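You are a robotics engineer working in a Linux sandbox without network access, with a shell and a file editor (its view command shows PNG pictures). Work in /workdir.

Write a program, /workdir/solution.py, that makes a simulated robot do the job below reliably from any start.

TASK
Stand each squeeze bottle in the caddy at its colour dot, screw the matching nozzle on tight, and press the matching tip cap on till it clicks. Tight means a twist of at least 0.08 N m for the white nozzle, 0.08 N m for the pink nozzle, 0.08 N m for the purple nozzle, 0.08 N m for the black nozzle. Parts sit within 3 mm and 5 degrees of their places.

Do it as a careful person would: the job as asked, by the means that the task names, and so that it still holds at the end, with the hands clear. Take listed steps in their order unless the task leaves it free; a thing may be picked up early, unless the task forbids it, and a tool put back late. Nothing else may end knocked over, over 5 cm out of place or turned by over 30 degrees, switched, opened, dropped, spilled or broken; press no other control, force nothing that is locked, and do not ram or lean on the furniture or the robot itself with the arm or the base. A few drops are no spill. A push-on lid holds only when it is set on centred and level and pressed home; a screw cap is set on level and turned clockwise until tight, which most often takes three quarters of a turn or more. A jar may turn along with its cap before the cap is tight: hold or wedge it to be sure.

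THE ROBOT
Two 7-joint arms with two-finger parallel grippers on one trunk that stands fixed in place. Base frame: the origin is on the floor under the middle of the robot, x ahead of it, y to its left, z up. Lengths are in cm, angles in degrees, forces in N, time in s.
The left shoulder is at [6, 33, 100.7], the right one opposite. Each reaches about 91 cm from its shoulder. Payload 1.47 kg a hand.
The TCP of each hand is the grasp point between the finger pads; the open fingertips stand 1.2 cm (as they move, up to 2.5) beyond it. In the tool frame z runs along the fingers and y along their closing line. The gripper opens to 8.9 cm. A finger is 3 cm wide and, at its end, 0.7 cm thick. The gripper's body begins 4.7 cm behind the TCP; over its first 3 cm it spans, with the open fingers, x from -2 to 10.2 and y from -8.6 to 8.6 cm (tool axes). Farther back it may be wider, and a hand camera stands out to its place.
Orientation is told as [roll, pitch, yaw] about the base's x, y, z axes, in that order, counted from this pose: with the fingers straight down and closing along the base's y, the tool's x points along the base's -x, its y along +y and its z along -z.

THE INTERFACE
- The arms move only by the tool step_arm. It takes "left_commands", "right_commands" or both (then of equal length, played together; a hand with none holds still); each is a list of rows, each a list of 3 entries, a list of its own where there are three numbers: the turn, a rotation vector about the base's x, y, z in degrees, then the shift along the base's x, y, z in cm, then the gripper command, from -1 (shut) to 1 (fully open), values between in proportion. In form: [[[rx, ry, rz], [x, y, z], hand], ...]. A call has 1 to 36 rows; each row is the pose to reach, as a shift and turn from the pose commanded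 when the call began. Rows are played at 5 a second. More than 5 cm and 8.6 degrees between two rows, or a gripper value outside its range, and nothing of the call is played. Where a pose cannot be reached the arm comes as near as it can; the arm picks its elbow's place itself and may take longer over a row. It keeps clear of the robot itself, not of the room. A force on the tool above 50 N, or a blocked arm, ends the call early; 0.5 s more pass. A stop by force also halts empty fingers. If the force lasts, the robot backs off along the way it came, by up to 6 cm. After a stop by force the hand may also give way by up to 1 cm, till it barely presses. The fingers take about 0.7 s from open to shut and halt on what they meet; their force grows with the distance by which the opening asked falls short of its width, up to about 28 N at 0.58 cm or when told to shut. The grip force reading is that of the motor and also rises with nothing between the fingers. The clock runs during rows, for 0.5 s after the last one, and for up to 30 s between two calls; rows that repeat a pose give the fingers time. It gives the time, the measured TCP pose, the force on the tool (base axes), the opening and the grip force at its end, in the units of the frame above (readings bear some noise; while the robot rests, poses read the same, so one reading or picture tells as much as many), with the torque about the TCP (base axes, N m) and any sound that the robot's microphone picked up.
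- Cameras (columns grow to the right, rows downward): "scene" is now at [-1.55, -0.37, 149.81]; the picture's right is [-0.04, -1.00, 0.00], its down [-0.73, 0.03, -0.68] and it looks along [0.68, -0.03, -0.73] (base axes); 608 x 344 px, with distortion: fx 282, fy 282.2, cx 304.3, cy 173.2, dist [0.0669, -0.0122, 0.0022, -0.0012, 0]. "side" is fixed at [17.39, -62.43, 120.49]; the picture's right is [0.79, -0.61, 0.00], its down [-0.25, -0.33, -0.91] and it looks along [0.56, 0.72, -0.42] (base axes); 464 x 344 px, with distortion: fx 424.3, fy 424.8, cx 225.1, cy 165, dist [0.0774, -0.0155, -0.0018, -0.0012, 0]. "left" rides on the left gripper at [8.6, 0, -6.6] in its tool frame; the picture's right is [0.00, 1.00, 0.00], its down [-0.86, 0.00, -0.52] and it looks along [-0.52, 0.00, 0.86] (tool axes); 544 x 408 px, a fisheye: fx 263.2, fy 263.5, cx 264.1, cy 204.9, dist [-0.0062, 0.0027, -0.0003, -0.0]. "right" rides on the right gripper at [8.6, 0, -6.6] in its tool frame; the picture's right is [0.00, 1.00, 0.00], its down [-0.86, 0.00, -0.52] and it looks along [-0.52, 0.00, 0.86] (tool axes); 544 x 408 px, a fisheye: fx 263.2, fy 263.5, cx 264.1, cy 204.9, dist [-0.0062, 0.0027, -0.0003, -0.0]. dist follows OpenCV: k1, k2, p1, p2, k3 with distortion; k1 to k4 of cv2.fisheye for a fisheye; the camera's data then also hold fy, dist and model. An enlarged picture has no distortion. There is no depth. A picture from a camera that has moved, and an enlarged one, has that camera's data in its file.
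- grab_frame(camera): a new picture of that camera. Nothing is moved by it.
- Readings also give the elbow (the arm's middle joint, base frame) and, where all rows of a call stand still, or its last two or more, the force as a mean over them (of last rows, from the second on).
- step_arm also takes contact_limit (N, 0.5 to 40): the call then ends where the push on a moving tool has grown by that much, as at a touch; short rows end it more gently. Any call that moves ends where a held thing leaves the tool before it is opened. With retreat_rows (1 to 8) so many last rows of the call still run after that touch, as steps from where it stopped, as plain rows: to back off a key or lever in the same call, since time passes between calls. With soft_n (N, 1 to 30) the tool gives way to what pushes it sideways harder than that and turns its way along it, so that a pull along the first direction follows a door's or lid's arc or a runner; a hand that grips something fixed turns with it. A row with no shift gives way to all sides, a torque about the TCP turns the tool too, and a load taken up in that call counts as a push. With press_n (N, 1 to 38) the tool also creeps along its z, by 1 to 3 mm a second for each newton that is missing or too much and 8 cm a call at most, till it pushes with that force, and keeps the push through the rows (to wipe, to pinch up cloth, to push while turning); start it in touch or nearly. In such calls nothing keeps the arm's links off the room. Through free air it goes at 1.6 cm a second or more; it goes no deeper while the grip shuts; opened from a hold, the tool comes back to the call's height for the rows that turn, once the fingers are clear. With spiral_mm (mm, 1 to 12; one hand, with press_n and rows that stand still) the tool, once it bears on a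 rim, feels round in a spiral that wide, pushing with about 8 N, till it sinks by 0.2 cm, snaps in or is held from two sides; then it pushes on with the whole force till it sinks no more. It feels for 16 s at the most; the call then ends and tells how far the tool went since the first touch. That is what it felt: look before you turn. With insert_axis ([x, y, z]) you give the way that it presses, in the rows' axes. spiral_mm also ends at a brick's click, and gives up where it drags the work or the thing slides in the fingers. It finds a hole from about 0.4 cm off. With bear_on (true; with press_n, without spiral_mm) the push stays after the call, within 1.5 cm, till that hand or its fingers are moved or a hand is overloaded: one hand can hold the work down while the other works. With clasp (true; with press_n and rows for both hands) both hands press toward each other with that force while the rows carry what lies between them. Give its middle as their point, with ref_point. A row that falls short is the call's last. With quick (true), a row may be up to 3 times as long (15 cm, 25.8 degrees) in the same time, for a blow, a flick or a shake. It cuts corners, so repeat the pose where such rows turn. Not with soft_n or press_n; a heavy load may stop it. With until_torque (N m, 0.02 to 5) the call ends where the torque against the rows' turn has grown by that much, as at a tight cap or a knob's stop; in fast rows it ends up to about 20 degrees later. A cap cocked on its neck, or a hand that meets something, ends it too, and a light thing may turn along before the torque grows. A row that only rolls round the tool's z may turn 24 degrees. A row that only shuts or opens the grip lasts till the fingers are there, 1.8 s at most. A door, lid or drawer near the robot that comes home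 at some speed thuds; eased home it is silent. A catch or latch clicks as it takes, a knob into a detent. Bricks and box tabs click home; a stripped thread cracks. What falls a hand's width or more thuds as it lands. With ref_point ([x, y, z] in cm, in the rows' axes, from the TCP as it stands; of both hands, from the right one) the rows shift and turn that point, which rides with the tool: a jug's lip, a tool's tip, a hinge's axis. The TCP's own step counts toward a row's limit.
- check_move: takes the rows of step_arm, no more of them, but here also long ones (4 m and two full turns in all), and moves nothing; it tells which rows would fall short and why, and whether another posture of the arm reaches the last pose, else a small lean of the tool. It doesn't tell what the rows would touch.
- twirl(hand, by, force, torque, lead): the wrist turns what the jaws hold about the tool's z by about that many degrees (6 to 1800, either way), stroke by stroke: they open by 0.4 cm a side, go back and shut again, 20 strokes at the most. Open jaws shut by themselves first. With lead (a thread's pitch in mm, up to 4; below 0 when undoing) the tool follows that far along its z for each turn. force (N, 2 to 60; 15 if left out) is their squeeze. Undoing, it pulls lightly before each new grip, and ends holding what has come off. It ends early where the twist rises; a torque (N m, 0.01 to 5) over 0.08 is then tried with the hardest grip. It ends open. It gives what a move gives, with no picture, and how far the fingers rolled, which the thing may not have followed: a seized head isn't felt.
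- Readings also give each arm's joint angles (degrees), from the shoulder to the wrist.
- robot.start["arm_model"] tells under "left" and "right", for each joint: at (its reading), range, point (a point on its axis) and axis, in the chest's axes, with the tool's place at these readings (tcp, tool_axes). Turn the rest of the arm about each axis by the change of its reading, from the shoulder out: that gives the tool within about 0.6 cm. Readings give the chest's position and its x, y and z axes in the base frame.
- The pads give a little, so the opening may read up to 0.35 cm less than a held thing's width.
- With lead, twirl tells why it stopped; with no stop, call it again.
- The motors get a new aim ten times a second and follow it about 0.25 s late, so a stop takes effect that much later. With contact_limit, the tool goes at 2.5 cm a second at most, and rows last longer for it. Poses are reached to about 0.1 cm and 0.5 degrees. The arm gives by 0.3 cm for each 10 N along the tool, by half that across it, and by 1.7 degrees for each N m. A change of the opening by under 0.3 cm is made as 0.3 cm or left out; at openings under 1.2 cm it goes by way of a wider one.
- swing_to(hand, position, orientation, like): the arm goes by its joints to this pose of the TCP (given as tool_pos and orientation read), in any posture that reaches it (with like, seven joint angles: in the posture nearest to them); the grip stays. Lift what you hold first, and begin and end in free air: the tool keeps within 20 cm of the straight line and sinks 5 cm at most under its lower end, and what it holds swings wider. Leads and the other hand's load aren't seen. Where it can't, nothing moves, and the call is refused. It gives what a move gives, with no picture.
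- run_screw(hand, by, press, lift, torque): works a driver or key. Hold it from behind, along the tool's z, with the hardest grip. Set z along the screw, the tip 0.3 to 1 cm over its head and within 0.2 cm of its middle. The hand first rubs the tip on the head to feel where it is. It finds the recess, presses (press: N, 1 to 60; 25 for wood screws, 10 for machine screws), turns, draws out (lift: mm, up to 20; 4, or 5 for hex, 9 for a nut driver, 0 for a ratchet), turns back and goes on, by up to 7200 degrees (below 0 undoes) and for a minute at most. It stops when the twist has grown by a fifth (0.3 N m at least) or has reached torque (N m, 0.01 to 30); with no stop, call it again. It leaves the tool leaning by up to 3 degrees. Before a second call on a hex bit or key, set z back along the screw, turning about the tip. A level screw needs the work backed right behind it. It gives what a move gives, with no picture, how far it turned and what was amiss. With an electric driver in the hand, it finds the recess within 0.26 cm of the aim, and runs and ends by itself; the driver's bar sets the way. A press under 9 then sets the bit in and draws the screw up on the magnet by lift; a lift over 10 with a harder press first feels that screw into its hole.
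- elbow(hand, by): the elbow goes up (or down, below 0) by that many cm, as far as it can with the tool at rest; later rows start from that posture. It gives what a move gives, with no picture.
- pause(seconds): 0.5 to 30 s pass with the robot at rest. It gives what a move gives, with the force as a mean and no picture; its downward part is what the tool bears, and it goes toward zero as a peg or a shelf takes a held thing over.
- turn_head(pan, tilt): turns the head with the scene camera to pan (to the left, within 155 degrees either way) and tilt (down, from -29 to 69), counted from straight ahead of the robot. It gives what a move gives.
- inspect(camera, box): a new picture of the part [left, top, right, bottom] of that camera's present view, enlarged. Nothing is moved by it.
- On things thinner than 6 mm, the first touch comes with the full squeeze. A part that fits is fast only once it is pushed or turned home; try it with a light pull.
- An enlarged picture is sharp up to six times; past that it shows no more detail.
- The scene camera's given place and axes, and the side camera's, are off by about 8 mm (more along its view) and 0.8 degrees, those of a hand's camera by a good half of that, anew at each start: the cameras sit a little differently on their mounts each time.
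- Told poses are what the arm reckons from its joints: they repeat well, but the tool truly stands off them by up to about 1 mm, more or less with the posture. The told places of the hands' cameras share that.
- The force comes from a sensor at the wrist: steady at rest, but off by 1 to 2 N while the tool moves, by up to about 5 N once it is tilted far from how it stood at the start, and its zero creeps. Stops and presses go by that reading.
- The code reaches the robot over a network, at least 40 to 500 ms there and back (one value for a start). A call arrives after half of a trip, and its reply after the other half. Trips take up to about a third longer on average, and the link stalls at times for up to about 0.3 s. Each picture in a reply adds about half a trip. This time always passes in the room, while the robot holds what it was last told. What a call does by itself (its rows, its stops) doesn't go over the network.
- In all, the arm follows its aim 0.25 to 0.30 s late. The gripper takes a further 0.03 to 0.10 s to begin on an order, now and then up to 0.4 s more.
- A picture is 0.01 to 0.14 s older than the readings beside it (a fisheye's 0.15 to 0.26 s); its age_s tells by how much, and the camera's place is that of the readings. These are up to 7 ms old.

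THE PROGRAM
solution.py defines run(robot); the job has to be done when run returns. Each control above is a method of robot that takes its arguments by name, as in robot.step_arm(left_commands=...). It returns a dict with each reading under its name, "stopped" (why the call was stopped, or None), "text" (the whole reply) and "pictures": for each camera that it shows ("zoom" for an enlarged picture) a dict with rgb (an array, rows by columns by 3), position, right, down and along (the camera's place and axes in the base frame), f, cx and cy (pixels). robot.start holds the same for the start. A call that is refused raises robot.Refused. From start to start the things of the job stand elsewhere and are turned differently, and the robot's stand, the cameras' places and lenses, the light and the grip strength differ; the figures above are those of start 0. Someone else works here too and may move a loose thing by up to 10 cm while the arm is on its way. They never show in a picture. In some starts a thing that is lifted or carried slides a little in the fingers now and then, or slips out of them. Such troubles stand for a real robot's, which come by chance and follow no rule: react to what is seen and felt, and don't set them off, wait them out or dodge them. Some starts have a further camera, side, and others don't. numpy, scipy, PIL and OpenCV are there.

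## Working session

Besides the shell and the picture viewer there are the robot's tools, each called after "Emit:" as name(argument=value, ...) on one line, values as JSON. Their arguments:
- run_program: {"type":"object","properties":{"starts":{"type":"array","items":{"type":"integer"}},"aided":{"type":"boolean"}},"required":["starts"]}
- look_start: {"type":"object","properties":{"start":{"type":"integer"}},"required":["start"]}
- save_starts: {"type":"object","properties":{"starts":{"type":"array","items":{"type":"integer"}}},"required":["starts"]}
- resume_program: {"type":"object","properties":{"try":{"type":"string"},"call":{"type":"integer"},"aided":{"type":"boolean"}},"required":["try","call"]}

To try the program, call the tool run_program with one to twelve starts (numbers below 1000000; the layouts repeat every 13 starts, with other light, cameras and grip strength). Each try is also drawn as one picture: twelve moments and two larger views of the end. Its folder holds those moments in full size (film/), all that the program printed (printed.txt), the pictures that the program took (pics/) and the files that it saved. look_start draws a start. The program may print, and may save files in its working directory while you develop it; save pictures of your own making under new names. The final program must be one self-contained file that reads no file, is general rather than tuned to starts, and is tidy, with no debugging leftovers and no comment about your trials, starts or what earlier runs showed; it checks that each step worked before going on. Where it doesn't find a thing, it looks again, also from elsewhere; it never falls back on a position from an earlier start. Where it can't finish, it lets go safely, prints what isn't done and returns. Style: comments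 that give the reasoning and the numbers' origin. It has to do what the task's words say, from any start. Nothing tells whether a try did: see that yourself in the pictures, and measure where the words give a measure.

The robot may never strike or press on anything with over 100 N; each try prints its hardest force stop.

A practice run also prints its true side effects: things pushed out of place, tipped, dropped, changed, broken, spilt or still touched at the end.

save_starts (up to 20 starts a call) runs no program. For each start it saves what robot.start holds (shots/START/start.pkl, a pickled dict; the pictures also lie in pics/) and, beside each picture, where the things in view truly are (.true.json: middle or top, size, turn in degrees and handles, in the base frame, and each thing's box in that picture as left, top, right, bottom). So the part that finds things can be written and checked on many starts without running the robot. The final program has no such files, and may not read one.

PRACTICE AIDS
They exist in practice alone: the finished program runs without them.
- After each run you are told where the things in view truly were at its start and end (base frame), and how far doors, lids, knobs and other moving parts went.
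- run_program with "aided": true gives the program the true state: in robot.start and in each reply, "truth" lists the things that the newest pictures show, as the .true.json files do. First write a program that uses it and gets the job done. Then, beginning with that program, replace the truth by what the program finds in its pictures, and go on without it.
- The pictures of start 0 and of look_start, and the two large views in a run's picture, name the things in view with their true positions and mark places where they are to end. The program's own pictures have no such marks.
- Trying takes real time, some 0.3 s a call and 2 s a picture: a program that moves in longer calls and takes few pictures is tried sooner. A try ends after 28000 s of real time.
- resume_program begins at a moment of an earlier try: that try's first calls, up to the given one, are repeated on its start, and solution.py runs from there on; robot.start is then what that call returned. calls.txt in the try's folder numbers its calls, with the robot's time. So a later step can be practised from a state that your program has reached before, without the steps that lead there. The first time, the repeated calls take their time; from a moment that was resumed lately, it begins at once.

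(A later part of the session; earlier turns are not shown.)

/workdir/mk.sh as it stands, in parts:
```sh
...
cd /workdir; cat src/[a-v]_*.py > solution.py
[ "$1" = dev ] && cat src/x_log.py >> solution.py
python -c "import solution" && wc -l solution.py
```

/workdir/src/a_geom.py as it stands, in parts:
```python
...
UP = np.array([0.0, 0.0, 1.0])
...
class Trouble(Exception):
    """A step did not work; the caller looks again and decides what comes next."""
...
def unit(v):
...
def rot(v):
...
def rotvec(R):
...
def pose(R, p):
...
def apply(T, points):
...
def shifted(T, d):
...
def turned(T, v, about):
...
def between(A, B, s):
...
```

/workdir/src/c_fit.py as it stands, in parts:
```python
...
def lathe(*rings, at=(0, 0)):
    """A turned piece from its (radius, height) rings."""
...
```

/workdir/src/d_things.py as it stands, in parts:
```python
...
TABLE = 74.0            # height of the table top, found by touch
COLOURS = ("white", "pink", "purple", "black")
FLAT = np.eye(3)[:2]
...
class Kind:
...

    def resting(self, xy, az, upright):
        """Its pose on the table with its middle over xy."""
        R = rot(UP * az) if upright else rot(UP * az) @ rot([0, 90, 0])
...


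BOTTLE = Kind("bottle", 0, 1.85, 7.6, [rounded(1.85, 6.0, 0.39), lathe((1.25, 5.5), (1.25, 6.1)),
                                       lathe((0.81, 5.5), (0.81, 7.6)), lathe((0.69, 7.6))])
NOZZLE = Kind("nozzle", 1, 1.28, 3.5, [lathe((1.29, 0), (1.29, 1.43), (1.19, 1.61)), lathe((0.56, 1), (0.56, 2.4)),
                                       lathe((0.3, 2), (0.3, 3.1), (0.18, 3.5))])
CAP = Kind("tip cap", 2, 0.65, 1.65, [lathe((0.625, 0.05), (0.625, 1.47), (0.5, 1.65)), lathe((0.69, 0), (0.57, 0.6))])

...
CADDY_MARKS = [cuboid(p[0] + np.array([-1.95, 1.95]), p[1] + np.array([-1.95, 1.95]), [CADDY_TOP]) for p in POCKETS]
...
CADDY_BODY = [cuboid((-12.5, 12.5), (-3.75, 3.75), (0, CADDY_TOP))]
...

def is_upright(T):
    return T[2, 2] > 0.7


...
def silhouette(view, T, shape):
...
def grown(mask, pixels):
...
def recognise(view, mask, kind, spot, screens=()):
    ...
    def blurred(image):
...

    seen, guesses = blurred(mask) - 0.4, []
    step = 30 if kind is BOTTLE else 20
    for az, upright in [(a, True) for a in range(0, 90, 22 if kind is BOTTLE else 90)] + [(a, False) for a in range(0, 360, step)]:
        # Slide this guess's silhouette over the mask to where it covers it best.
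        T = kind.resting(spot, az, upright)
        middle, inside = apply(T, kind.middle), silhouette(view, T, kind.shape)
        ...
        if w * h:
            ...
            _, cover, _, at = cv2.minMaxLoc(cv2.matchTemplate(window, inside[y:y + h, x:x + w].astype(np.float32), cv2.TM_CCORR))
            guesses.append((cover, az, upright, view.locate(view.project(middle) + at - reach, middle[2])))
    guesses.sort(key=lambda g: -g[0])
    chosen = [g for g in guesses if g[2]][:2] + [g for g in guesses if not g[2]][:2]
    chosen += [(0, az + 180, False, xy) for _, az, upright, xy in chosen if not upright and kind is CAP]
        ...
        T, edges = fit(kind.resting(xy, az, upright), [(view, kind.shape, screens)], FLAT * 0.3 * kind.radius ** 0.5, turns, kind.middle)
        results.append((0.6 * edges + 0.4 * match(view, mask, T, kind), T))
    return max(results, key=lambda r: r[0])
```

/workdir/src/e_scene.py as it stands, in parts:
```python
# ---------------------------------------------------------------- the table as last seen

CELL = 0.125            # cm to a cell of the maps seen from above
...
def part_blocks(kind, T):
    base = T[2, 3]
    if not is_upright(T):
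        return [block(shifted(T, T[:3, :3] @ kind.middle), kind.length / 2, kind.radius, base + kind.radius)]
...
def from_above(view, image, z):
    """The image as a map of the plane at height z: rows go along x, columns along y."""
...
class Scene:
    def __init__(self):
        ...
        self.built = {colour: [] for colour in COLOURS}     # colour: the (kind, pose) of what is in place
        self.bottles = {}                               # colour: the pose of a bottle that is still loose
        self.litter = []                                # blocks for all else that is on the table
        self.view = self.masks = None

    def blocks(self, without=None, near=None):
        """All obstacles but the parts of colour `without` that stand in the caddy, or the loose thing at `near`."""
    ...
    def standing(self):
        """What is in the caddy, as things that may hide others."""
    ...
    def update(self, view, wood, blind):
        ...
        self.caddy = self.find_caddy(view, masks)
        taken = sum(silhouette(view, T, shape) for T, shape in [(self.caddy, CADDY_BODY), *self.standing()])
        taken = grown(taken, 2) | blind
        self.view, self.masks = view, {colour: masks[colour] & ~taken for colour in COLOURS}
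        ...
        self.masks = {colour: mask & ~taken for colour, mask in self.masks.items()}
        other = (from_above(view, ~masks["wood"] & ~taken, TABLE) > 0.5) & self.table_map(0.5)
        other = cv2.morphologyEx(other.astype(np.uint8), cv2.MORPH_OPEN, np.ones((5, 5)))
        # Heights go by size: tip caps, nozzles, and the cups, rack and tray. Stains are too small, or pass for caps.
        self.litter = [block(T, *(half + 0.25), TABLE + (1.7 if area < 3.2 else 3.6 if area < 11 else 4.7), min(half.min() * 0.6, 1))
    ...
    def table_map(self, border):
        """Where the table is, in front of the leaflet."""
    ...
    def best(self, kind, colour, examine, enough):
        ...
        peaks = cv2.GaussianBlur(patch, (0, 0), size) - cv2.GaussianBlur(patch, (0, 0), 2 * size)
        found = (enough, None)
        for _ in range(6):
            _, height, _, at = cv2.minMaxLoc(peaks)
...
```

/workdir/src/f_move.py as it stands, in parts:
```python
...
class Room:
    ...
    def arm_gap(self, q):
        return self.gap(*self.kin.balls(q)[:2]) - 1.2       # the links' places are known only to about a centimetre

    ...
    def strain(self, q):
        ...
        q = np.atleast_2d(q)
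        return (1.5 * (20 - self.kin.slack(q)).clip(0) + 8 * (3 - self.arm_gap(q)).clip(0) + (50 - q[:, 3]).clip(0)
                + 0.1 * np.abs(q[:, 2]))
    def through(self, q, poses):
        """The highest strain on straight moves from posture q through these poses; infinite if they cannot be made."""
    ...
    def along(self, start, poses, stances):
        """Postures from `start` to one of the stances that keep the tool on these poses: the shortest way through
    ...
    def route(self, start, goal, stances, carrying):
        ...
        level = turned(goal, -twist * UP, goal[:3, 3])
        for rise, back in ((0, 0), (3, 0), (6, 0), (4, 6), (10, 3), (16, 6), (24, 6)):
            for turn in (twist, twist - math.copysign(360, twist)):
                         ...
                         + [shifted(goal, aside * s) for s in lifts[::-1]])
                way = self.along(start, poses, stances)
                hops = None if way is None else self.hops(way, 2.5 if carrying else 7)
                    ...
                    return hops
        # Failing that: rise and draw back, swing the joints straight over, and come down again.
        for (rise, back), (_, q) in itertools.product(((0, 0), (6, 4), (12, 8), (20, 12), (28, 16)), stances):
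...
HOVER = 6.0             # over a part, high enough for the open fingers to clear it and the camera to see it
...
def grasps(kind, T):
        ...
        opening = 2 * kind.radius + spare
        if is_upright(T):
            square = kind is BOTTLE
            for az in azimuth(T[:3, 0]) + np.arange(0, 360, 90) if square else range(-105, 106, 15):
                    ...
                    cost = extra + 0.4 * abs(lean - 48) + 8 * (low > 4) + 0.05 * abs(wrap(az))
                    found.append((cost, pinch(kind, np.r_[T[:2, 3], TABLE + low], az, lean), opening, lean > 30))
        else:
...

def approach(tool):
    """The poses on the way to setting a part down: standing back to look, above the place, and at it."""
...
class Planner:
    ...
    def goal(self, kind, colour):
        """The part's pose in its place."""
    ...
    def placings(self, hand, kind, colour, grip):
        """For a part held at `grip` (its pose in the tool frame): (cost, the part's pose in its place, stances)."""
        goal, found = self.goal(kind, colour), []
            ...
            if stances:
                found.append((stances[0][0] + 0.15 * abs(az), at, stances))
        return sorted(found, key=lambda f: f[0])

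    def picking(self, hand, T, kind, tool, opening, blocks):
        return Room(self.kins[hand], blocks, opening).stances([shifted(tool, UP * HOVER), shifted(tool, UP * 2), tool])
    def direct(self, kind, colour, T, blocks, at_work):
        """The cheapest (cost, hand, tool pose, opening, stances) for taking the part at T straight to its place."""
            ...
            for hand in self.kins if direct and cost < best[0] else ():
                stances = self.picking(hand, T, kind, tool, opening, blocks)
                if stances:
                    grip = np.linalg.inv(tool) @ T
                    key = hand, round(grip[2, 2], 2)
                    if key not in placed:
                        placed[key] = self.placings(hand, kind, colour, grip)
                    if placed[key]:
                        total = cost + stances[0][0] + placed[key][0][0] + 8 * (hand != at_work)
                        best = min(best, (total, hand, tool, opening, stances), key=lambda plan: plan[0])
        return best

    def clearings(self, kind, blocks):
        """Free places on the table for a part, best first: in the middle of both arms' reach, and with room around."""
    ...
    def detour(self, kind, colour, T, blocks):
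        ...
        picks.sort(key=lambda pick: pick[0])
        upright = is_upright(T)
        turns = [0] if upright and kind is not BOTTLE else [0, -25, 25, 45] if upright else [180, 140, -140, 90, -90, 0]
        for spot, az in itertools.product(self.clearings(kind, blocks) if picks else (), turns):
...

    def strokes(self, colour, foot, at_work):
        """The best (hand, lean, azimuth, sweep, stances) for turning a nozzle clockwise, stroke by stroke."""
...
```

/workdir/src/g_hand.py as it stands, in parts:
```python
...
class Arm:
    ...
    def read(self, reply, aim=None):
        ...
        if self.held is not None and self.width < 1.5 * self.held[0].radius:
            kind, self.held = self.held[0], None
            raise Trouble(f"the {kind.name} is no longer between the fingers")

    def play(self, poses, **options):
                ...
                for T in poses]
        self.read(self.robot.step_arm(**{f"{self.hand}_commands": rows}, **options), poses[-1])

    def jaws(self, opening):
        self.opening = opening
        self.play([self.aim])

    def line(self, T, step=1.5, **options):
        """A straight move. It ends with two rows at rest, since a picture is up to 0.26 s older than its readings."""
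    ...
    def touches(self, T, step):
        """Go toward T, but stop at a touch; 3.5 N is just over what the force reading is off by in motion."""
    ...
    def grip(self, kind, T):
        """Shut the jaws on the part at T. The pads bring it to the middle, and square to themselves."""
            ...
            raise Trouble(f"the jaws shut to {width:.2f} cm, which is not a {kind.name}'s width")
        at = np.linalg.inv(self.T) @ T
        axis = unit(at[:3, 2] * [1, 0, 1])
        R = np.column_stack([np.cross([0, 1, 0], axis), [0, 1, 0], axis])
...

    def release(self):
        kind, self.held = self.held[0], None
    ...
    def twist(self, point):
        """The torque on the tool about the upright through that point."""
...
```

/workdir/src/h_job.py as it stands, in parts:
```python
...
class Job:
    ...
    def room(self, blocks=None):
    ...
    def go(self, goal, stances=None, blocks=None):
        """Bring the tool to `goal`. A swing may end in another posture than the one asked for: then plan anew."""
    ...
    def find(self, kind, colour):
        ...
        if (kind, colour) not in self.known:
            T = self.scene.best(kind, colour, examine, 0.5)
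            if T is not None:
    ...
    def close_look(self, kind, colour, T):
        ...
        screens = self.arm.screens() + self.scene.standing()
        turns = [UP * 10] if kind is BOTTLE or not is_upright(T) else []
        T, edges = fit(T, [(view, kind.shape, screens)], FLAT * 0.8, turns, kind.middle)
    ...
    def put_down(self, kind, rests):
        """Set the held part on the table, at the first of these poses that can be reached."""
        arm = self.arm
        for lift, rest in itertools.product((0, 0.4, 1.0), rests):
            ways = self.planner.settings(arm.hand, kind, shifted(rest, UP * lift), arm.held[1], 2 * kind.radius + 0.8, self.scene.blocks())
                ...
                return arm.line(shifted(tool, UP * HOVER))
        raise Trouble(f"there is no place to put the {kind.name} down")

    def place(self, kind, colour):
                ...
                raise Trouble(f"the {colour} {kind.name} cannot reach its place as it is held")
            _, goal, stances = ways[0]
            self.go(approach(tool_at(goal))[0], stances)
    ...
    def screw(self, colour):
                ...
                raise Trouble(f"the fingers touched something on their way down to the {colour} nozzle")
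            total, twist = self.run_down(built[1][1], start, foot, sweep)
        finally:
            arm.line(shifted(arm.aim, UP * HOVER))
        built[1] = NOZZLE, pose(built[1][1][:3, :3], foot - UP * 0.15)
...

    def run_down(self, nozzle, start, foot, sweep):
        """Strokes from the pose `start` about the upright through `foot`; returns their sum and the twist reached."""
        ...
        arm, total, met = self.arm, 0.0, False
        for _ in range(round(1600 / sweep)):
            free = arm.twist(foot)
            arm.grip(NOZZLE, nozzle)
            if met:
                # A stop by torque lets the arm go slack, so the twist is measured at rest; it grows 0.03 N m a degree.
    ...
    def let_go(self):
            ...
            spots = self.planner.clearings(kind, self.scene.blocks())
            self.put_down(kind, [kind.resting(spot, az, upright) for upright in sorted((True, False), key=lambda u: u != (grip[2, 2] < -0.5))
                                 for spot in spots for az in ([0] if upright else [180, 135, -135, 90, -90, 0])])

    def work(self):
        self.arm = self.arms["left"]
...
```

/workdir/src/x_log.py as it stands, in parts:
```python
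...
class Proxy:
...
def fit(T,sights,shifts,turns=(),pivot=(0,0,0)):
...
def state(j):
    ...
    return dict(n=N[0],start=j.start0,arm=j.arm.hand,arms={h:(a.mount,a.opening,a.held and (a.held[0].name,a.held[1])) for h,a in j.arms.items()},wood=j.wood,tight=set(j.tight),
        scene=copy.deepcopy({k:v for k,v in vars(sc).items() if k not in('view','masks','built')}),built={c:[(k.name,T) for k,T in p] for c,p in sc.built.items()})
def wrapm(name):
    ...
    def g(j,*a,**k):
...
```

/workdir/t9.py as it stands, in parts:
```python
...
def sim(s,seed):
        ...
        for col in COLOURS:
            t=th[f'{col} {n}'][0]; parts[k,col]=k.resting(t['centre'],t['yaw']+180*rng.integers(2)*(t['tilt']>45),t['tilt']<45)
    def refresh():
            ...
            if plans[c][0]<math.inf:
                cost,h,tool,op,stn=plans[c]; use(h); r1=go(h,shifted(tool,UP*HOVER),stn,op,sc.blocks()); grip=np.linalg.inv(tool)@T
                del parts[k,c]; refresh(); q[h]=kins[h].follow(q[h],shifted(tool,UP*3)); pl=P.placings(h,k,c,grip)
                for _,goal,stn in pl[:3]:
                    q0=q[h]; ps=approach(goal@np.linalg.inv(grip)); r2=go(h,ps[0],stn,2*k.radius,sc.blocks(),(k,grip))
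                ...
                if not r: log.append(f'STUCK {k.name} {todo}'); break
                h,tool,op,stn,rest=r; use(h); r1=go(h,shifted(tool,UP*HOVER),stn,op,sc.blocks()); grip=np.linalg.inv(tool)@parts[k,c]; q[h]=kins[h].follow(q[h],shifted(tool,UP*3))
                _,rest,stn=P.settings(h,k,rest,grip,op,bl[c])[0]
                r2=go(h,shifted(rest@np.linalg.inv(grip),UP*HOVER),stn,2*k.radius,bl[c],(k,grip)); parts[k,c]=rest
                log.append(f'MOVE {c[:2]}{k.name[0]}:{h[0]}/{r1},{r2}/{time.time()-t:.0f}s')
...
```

View /workdir/v/m.png

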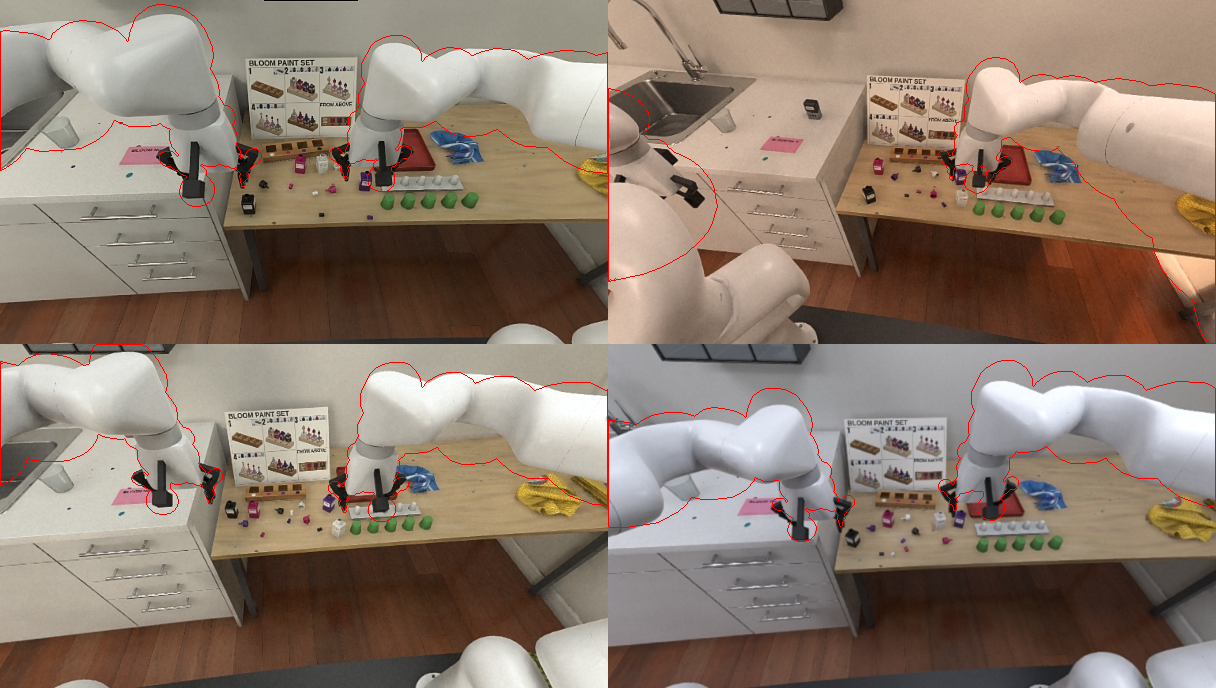

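```bash
cd /workdir && python - <<'E'
def edit(f,*pairs):
    s=open(f).read()
    for a,b in pairs:
        if isinstance(a,tuple):
            i=s.index(a[0]); j=s.index(a[1],i); s=s[:i]+b+s[j:]
        else:
            assert a in s,(f,a); s=s.replace(a,b)
    open(f,'w').write(s)
open('ed.py','w').write('''def edit(f,*pairs):
    f='/workdir/'+f; s=open(f).read()
    for a,b in pairs:
        if isinstance(a,tuple):
            i=s.index(a[0]); j=s.index(a[1],i) if a[1] else len(s); s=s[:i]+b+s[j:]
        else:
            assert a in s,(f,a); s=s.replace(a,b)
    open(f,'w').write(s)
''')
edit('src/d_things.py',
 (("    def resting(","BOTTLE = Kind"),'''    def resting(self, xy, az, tilt):
        """Its pose on the table with its middle over xy: upright (tilt 0), lying (90) or upside down (180)."""
        R = rot(UP * az) @ rot([0, tilt, 0])
        return pose(R, np.r_[xy[:2], TABLE + (self.radius if tilt == 90 else self.length / 2)] - R @ self.middle)


'''),
 (("def is_upright","# ------"),'''def tilt_of(T):
    return 90 * round(math.acos(np.clip(T[2, 2], -1, 1)) / (math.pi / 2))


'''),
 ("lathe((0.69, 0), (0.57, 0.6))])","lathe((0.69, 0), (0.57, 0.6))])"),
 ("for az, upright in [(a, True) for a in range(0, 90, 22 if kind is BOTTLE else 90)] + [(a, False) for a in range(0, 360, step)]:",
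  "for az, tilt in [(a, 0) for a in range(0, 90, 22 if kind is BOTTLE else 90)] + [(a, 90) for a in range(0, 360, step)]:"),
 ("T = kind.resting(spot, az, upright)","T = kind.resting(spot, az, tilt)"),
 ("guesses.append((cover, az, upright,","guesses.append((cover, az, tilt,"),
 (("    chosen = [g for g in guesses if g[2]]","        results.append"),'''    chosen = [g for g in guesses if not g[2]][:2] + [g for g in guesses if g[2]][:2]
    if kind is CAP:         # its two ends look nearly alike
        chosen += [(0, az + 180, 180 - tilt, xy) for _, az, tilt, xy in chosen]
    results = [(0.0, None)]
    for _, az, tilt, xy in chosen:
        turns = [UP * 22] if kind is BOTTLE or tilt == 90 else []
        T, edges = fit(kind.resting(xy, az, tilt), [(view, kind.shape, screens)], FLAT * 0.3 * kind.radius ** 0.5, turns, kind.middle)
'''))
edit('src/e_scene.py',("if not is_upright(T):","if tilt_of(T) == 90:"),
 ("""        taken = sum(silhouette(view, T, shape) for T, shape in [(self.caddy, CADDY_BODY), *self.standing()])
""","""        taken = sum(silhouette(view, T, shape) for T, shape in [(self.caddy, CADDY_MARKS), *self.standing()])
"""),
 ("""        other = (from_above(view, ~masks["wood"] & ~taken, TABLE) > 0.5) & self.table_map(0.5)
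""","""        taken |= grown(silhouette(view, self.caddy, CADDY_BODY), 2) & ~np.any(list(self.masks.values()), axis=0)
        other = (from_above(view, ~masks["wood"] & ~taken, TABLE) > 0.5) & self.table_map(0.5)
"""),
 ("""        found = (enough, None)
""","""        peaks *= np.where(self.clutter, 0.3, 1)         # the rack and the gloves have white patches too
        found = (enough, None)
"""),
 ("""        # Heights go by size""","""        patches, _ = ndimage.label(other)
        self.clutter = grown((other * (np.bincount(patches.ravel())[patches] * CELL ** 2 > 40)).astype(np.uint8), 1 / CELL)
        # Heights go by size"""),
 ("""        self.bottles = {}
        for colour in COLOURS:""","""        self.bottles, self.clutter = {}, False
        for colour in COLOURS:"""),
 ("self.view = self.masks = None","self.view = self.masks = self.clutter = None"))
edit('src/f_move.py',
 ("- 1.2       # the links' places are known only to about a centimetre","- 1.8       # the links' sizes and the counter's place are known only roughly"),
 ("8 * (3 - self.arm_gap(q)).clip(0)","8 * (4 - self.arm_gap(q)).clip(0)"),
 (("        for rise, back in ((0, 0), (3, 0)","        # Failing that"),'''        size = max(math.dist(here[:3, 3], goal[:3, 3]) / 3, np.linalg.norm(rotvec(level[:3, :3] @ here[:3, :3].T)) / 10)
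        # The tool may swing round the upright either way, and while, before or after it tilts and travels.
        for (rise, back), timing, turn in itertools.product(((0, 0), (3, 0), (6, 0), (4, 6), (10, 3), (16, 6), (24, 6)), (0, 1, -1),
                                                            (twist, twist - math.copysign(360, twist))):
            shares = np.linspace(0, 1, int(max(size, abs(turn) / 12) * (1 + abs(timing))) + 2)
            poses = [between(here, level, np.clip((1 + abs(timing)) * s - (timing > 0), 0, 1)) for s in shares]
            poses = [turned(T, UP * turn * np.clip((1 + abs(timing)) * s - (timing < 0), 0, 1), T[:3, 3]) for T, s in zip(poses, shares)]
            lifts, aside = np.linspace(0, 1, rise // 3 + 1)[:-1], np.array([-back, 0, rise])
            poses = ([shifted(here, aside * s) for s in lifts] + [shifted(T, aside) for T in poses]
                     + [shifted(goal, aside * s) for s in lifts[::-1]])
            way = self.along(start, poses, stances) if carrying or abs(turn) < 200 or rise else None
            hops = None if way is None else self.hops(way, 2.5 if carrying else 7)
            if hops is not None:
                return hops
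'''),
 ("way = self.along(start, poses, stances) if carrying or abs(turn) < 200 or rise else None","way = self.along(start, poses, stances)"),
 ("        if is_upright(T):\n            square","        if tilt_of(T) != 90:\n            square"),
 ("opening, lean > 30))","opening, lean > 30 and not tilt_of(T)))"),
 ("def approach(",'''def pinched(kind, tool, T):
    """The pose in the tool frame of the part at T, once the pads have brought it to the middle and square to them."""
    at = np.linalg.inv(tool) @ T
    axis = unit(at[:3, 2] * [1, 0, 1])
    R = np.column_stack([np.cross([0, 1, 0], axis), [0, 1, 0], axis])
    return pose(R, apply(at, kind.middle) * [1, 0, 1] - R @ kind.middle)


def effort(q, stances):
    """The cost of the best stance, counting the joints' travel from posture q."""
    return min(cost + 0.06 * np.linalg.norm(stance - q) for cost, stance in stances)


def approach('''),
 ("found.append((stances[0][0] + 0.15 * abs(az), at, stances))\n        return sorted(found, key=lambda f: f[0])",
  "found.append((at, [(cost + 0.15 * abs(az), q) for cost, q in stances]))\n        return found"),
 ("(cost, the part's pose in its place, stances)","pairs of its pose in its place and the stances for that"),
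 ("grip = np.linalg.inv(tool) @ T\n","grip = pinched(kind, tool, T)\n"),
 (("                    if placed[key]:","        return best\n"),'''                    if placed[key]:
                        onward = [stance for _, ways in placed[key] for stance in ways]
                        stances = sorted(((own + effort(q, onward), q) for own, q in stances), key=lambda stance: stance[0])
                        total = cost + stances[0][0] + 8 * (hand != at_work)
                        best = min(best, (total, hand, tool, opening, stances), key=lambda plan: plan[0])
'''),
 (("        upright = is_upright(T)\n","    def strokes("),'''        tilt = 90 if tilt_of(T) else 0
        turns = [0, 35, -35, 70, -70, 180] if tilt else [0, -25, 25, 45] if kind is BOTTLE else [0]
        for spot, az in itertools.product(self.clearings(kind, blocks) if picks else (), turns):
            rest = kind.resting(spot, az, tilt)
            if self.direct(kind, colour, rest, blocks, None)[0] < 100:
                for _, hand, tool, opening, stances in picks[:8]:
                    if self.settings(hand, kind, rest, pinched(kind, tool, T), blocks):
                        return hand, tool, opening, stances, rest
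        return None

    def settings(self, hand, kind, rest, grip, blocks):
        """Tool poses, each with its stances, that put a held part down at `rest`, or as near over it as the fingers allow."""
        for lift in (0, 0.4, 1, 1.6):
            step = 180 if tilt_of(rest) else 90 if kind is BOTTLE else 30
            tools = [shifted(rest @ pose(rot(UP * a), np.zeros(3)) @ np.linalg.inv(grip), UP * lift) for a in range(0, 360, step)]
            found = [(tool, stances) for tool in tools if (stances := self.picking(hand, tool, 2 * kind.radius + 0.8, blocks))]
            if found:
                return found
        return []

'''),
 ("def picking(self, hand, T, kind, tool, opening, blocks):","def picking(self, hand, tool, opening, blocks):"),
 ("self.picking(hand, T, kind, tool, opening, blocks)","self.picking(hand, tool, opening, blocks)"))
edit('src/g_hand.py',
 (("        at = np.linalg.inv(self.T) @ T\n","    def release"),"        self.held = kind, pinched(kind, self.T, T)\n\n"),
 ("""        self.read(self.robot.step_arm(**{f"{self.hand}_commands": rows}, **options), poses[-1])
""","""        try:
            self.read(self.robot.step_arm(**{f"{self.hand}_commands": rows}, **options), poses[-1])
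        except self.robot.Refused as refusal:
            raise Trouble(f"the {self.hand} arm refuses a move: {refusal}") from None
        if self.stopped is not None and (not options or "blocked" in self.stopped):
            raise Trouble(f"the {self.hand} arm was stopped: {self.stopped}")
"""))
edit('src/h_job.py',
 ("self.scene.best(kind, colour, examine, 0.5)","self.scene.best(kind, colour, examine, 0.64)"),
 ("kind is BOTTLE or not is_upright(T) else []","kind is BOTTLE or tilt_of(T) == 90 else []"),
 (("        for lift, rest in itertools","        raise Trouble(f\"there is no place"),'''        for rest in rests:
            ways = self.planner.settings(arm.hand, kind, rest, arm.held[1], self.scene.blocks())
            if ways:
                tool, stances = min(ways, key=lambda way: effort(arm.q, way[1]))
                self.go(shifted(tool, UP * HOVER), stances)
                arm.line(shifted(tool, UP * 1.5))
                arm.touches(shifted(tool, -UP * 0.2), 0.15)
                arm.release()
                return arm.line(shifted(tool, UP * HOVER))
'''),
 ("_, goal, stances = ways[0]","goal, stances = min(ways, key=lambda way: effort(arm.q, way[1]))"),
 ("""            total, twist = self.run_down(built[1][1], start, foot, sweep)
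        finally:
""","""            total, twist = self.run_down(colour, start, foot, sweep)
        finally:
            arm.release()
"""),
 ("def run_down(self, nozzle, start","def run_down(self, colour, start"),
 ("""        for _ in range(round(1600 / sweep)):
            free = arm.twist(foot)
            arm.grip(NOZZLE, nozzle)
""","""        room = self.room(self.scene.blocks(without=colour))
        for _ in range(round(1600 / sweep)):
            if room.through(arm.q, [at(a) for a in np.linspace(0, sweep, 6)]) == math.inf:
                raise Trouble("the elbow has wandered, so that a stroke would not be clear")
            free = arm.twist(foot)
            arm.grip(NOZZLE, self.scene.built[colour][1][1])
"""),
 (("            self.put_down(kind, [kind.resting(spot, az, upright)","    def work("),'''            tilts = (0, 90) if grip[2, 2] < -0.5 else (90, 0)
            self.put_down(kind, [kind.resting(spot, az, tilt) for tilt in tilts for spot in spots for az in ((0, 45, -45, 90, -90, 180) if tilt else (0,))])

'''))
edit('src/g_hand.py',("""        kind, self.held = self.held[0], None
        self.jaws(2 * kind.radius + 0.8)""","""        if self.held is not None:
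            kind, self.held = self.held[0], None
            self.jaws(2 * kind.radius + 0.8)"""))
edit('src/x_log.py',("not in('view','masks','built')","not in('view','masks','built','clutter')"))
edit('t9.py',("t['tilt']<45)","0 if t['tilt']<45 else 90)"),("if not is_upright(T)","if tilt_of(T)==90"),
 ("grip=np.linalg.inv(tool)@T\n","grip=pinched(k,tool,T)\n"),("grip=np.linalg.inv(tool)@parts[k,c]","grip=pinched(k,tool,parts[k,c])"),
 ("for _,goal,stn in pl[:3]:","for goal,stn in sorted(pl,key=lambda w:effort(q[h],w[1]))[:1]:"),
 ("_,rest,stn=P.settings(h,k,rest,grip,op,bl[c])[0]","tl,stn=min(P.settings(h,k,rest,grip,bl[c]),key=lambda w:effort(q[h],w[1]))"),
 ("shifted(rest@np.linalg.inv(grip),UP*HOVER)","shifted(tl,UP*HOVER)"))
E
export OMP_NUM_THREADS=1; (timeout 550 python t9.py 0 0 1 2 3 4 5 6 > /tmp/a.txt 2>&1 &  timeout 550 python t9.py 0 7 8 9 10 11 12 > /tmp/b.txt 2>&1; wait); cat /tmp/a.txt /tmp/b.txt | cut -c1-620
```

```text
0 25s pib:r3/l48/4,1 whb:r5/l48/3,2 pub:r6/l48/3,2 blb:r13/l48/5,3 whn:r6/l48/1,2 [r l60 60>70 5] pin:r13/l78/5,8 [r l48 60>70 10] bln:l23/l78/4,4 [r l48 60>70 5] pun:l46/l78/5,5 [l l48 15>70 6] wht:l11/l90/3,5 blt:l15/l90/3,5 put:l10/l90/4,5 pit:l13/l90/7,5
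1 24s blb:r10/l58/3,2 pub:r15/l48/2,3 pib:l16/l48/5,2 whb:l10/l38/4,2 pun:l12/l70/5,4 [l l48 30>70 2] pin:l15/l60/7,4 [l l48 45>70 5] whn:l15/l60/6,4 [l l48 15>70 4] bln:l36/l78/4,7 [l l48 15>70 8] pit:l19/l90/3,4 put:l21/l90/9,9 blt:l10/l90/5,5 MOVE wht:l/9,3/0s wht:l16/l90/5,4
2 18s pub:r15/l48/3,1 blb:l15/l48/4,2 whb:l10/l48/4,2 pib:l11/l38/2,3 whn:l14/l78/4,4 [l l48 60>70 5] pun:l16/l60/8,6 [l l48 30>70 4] pin:l16/l60/4,4 [l l48 45>70 6] MOVE bln:l/8,1/1s bln:l13/l78/5,5 [l l48 15>70 7] blt:l11/l90/2,4 wht:l16/l90/8,5 put:l20/l90/10,11 pit:l27/l90/8,5
3 21s pub:l12/l48/3,1 whb:l5/l48/3,4^3 blb:l6/l48/1,2 pib:l11/l48/3,2 whn:l5/l48/2,2 [l l48 60>70 4] bln:l13/l78/2,5 [l l48 30>70 5] pin:l14/l60/3,4 [l l48 45>70 4] pun:l15/l60/4,4 [l l48 45>70 5] blt:l6/l48/3,2 put:l11/l90/3,4 wht:l16/l90/4,4 MOVE pit:l/9,2/1s pit:l16/l90/6,6
4 20s pub:r5/l48/3,2 pib:r16/l58/3,1 whb:l19/l38/6,3 blb:l14/l48/3,2 pun:l15/l60/4,4 [l l48 15>70 4] bln:r20/l70/3,6 [r l48 45>70 6] pin:r13/l78/3,4 [l l48 30>70 4] whn:l15/l60/8,4 [l l48 30>70 4] wht:l5/l48/3,1 blt:l9/l90/3,6 put:l26/l90/21,9 pit:l28/l90/7,6
Traceback (most recent call last):
  File "/workdir/t9.py", line 65, in <module>
    t=time.time(); log=sim(s,int(sys.argv[1])); print(s,f'{time.time()-t:.0f}s',' '.join(log),flush=True)
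                       ~~~^^^^^^^^^^^^^^^^^^^^
  File "/workdir/t9.py", line 36, in sim
    plans={c:P.direct(k,c,parts[k,c],bl[c],at) for c in todo}; c=min(todo,key=lambda c:plans[c][0]); T=parts[k,c]
             ~~~~~~~~^^^^^^^^^^^^^^^^^^^^^^^^^
  File "/workdir/src/f_move.py", line 260, in direct
    placed[key] = self.placings(hand, kind, colour, grip)
                  ~~~~~~~~~~~~~^^^^^^^^^^^^^^^^^^^^^^^^^^
  File "/workdir/src/f_move.py", line 236, in placings
    goal, found = self.goal(kind, colour), []
                  ~~~~~~~~~^^^^^^^^^^^^^^
  File "/workdir/src/f_move.py", line 231, in goal
    under = self.scene.built[colour][-1][1] if kind.level else self.scene.seat(colour)
            ~~~~~~~~~~~~~~~~~~~~~~~~^^^^
IndexError: list index out of range
7 32s pib:r3/l48/3,1 pub:r8/l58/3,2^3 blb:r10/l48/4,2 whb:r15/l58/4,2 pun:r11/l78/3,4 [r l48 45>70 7] whn:r12/l78/7,5 [r l48 60>70 11] bln:r16/l78/2,7 [r l48 30>70 6] pin:r16/l60/3,3 [r l48 60>70 3] wht:r10/l48/2,2 blt:l17/l90/3,5 pit:l15/l90/5,6 put:l15/l90/6,5
8 18s pub:r7/l48/3,3 whb:l13/l48/3,2 pib:l23/l38/3,3 blb:r32/l58/5,2 bln:r15/l60/5,5 [r l48 60>70 4] pun:l22/l78/3,6 [l l48 15>70 5] whn:l40/l90/2,3 [l l48 30>70 5] pin:l40/l70/3,4 [l l48 30>70 4] put:l18/l90/4,9 wht:l14/l90/5,3 pit:l22/l90/14,9 blt:l26/l90/7,8
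9 20s blb:r2/l48/3,1 pub:r6/l48/2,2 whb:l14/l48/3,2 pib:l24/l38/3,3 pun:l13/l70/4,8 [l l48 30>70 8] bln:l14/l60/5,4 [l l48 0>70 4] pin:l14/l78/2,5 [l l48 0>70 16] whn:r30/l78/3,4 [l l48 30>70 4] wht:l8/l48/4,2 blt:l16/l90/2,5 put:l16/l90/7,7 pit:l38/l90/17,9^5
10 21s pub:r4/l48/4,1 blb:r12/l48/4,2 pib:l14/l48/4,1 whb:l12/l38/2,4 pun:l14/l78/2,5 [l l48 45>70 6] whn:l15/l78/2,4 [l l48 60>55 3] bln:l17/l60/6,7 [l l48 30>70 4] pin:r20/l78/3,4 [l l48 30>70 5] blt:l17/l90/3,7 pit:l21/l90/8,7 wht:l16/l90/4,4 put:r23/l90/3,7
11 22s pub:r7/l48/3,5 pib:l14/l48/4,1 blb:l8/l48/5,2 whb:l10/l38/1,3 pun:l6/l48/3,2 [l l48 30>70 3] bln:l13/l78/4,5 [l l48 15>70 6] pin:r19/l78/3,5 [r l48 60>70 8] whn:r14/l78/4,5 [l l48 15>70 5] pit:l9/l48/5,2 blt:l12/l90/2,4 put:l14/l90/5,4 wht:l16/l90/6,4
12 22s pub:r7/l48/3,2 blb:r11/l38/2,3 whb:l19/l48/4,4^3 pib:l12/l48/7,2 pun:l6/l48/2,1 [l l48 30>70 4] bln:l15/l78/4,4 [l l48 15>70 5] pin:l18/l78/3,7 [l l48 15>70 11] whn:r24/l78/3,5^2 [l l48 45>70 5] wht:l18/l90/2,5 put:l19/l90/9,7 blt:l20/l90/8,8 pit:l22/l90/9,7
```

```bash
cd /workdir && ls -la . src && wc -l src/*.py && cat mk.sh limit.txt
```

```text
.:
total 252
drwxr-xr-x  8 agent agent  4096 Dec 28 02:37 .
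drwxr-xr-x 22 root  root   4096 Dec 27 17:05 ..
-rw-r--r--  1 agent agent  1778 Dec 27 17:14 dev.py
-rw-r--r--  1 agent agent   931 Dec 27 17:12 e1.py
-rw-r--r--  1 agent agent  1659 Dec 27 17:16 e2.py
-rw-r--r--  1 agent agent  1046 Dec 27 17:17 e3.py
-rw-r--r--  1 agent agent  1057 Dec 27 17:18 e4.py
-rw-r--r--  1 agent agent   780 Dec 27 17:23 e5.py
-rw-r--r--  1 agent agent  1228 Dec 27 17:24 e6.py
-rw-r--r--  1 agent agent   668 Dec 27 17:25 e7.py
-rw-r--r--  1 agent agent  1276 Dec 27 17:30 e8.py
-rw-r--r--  1 agent agent  4202 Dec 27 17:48 e9.py
-rw-r--r--  1 agent agent   285 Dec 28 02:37 ed.py
-rw-r--r--  1 agent agent  1182 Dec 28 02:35 ev.py
-rwxr-xr-x  1 agent agent   279 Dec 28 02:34 lg.sh
-rw-r--r--  1 agent agent  3738 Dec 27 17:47 lib.py
-rw-r--r--  1 agent agent    10 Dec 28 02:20 limit.txt
-rw-r--r--  1 agent agent     0 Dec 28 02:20 log.txt
-rwxr-xr-x  1 agent agent   155 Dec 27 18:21 mk.sh
-rw-r--r--  1 agent agent   703 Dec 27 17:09 mont.py
-rw-r--r--  1 agent agent  2722 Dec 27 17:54 mounts.pkl
drwxr-xr-x  2 agent agent  4096 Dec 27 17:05 pics
drwxr-xr-x 25 agent agent  4096 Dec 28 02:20 runs
drwxr-xr-x 15 agent agent  4096 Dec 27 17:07 shots
-rw-r--r--  1 agent agent 80952 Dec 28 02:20 solution.py
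drwxr-xr-x  2 agent agent  4096 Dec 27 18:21 src
drwxr-xr-x  3 agent agent  4096 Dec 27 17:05 start0
-rw-r--r--  1 agent agent   867 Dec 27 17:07 summ.py
-rw-r--r--  1 agent agent   823 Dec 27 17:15 t1.py
-rw-r--r--  1 agent agent   863 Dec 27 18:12 t10.py
-rw-r--r--  1 agent agent  1218 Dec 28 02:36 t11.py
-rw-r--r--  1 agent agent   563 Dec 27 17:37 t2.py
-rw-r--r--  1 agent agent   840 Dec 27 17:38 t3.py
-rw-r--r--  1 agent agent  2038 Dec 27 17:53 t4.py
-rw-r--r--  1 agent agent  2032 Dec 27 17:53 t4b.py
-rw-r--r--  1 agent agent  2846 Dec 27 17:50 t5.py
-rw-r--r--  1 agent agent  1057 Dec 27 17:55 t6.py
-rw-r--r--  1 agent agent  1019 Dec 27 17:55 t7.py
-rw-r--r--  1 agent agent  1460 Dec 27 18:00 t8.py
-rw-r--r--  1 agent agent  4658 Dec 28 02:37 t9.py
drwxr-xr-x  2 agent agent  4096 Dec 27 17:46 v

src:
total 120
drwxr-xr-x 2 agent agent  4096 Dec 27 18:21 .
drwxr-xr-x 8 agent agent  4096 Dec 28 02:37 ..
-rw-r--r-- 1 agent agent  2024 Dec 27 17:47 a_geom.py
-rw-r--r-- 1 agent agent  6849 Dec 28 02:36 b_arm.py
-rw-r--r-- 1 agent agent  7607 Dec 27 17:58 c_fit.py
-rw-r--r-- 1 agent agent  7103 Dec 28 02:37 d_things.py
-rw-r--r-- 1 agent agent 10452 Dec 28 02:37 e_scene.py
-rw-r--r-- 1 agent agent 18647 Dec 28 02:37 f_move.py
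-rw-r--r-- 1 agent agent  7547 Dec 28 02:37 g_hand.py
-rw-r--r-- 1 agent agent 17043 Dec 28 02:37 h_job.py
-rw-r--r-- 1 agent agent  7244 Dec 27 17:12 k0.py
-rw-r--r-- 1 agent agent  7089 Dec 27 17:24 x_dev.py
-rw-r--r-- 1 agent agent  5646 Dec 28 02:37 x_log.py
   83 src/a_geom.py
  120 src/b_arm.py
  157 src/c_fit.py
  132 src/d_things.py
  176 src/e_scene.py
  323 src/f_move.py
  145 src/g_hand.py
  347 src/h_job.py
  137 src/k0.py
  119 src/x_dev.py
   90 src/x_log.py
 1829 total
#!/bin/sh
cd /workdir; cat src/[a-v]_*.py > solution.py
[ "$1" = dev ] && cat src/x_log.py >> solution.py
python -c "import solution" && wc -l solution.py
1300 1500
```

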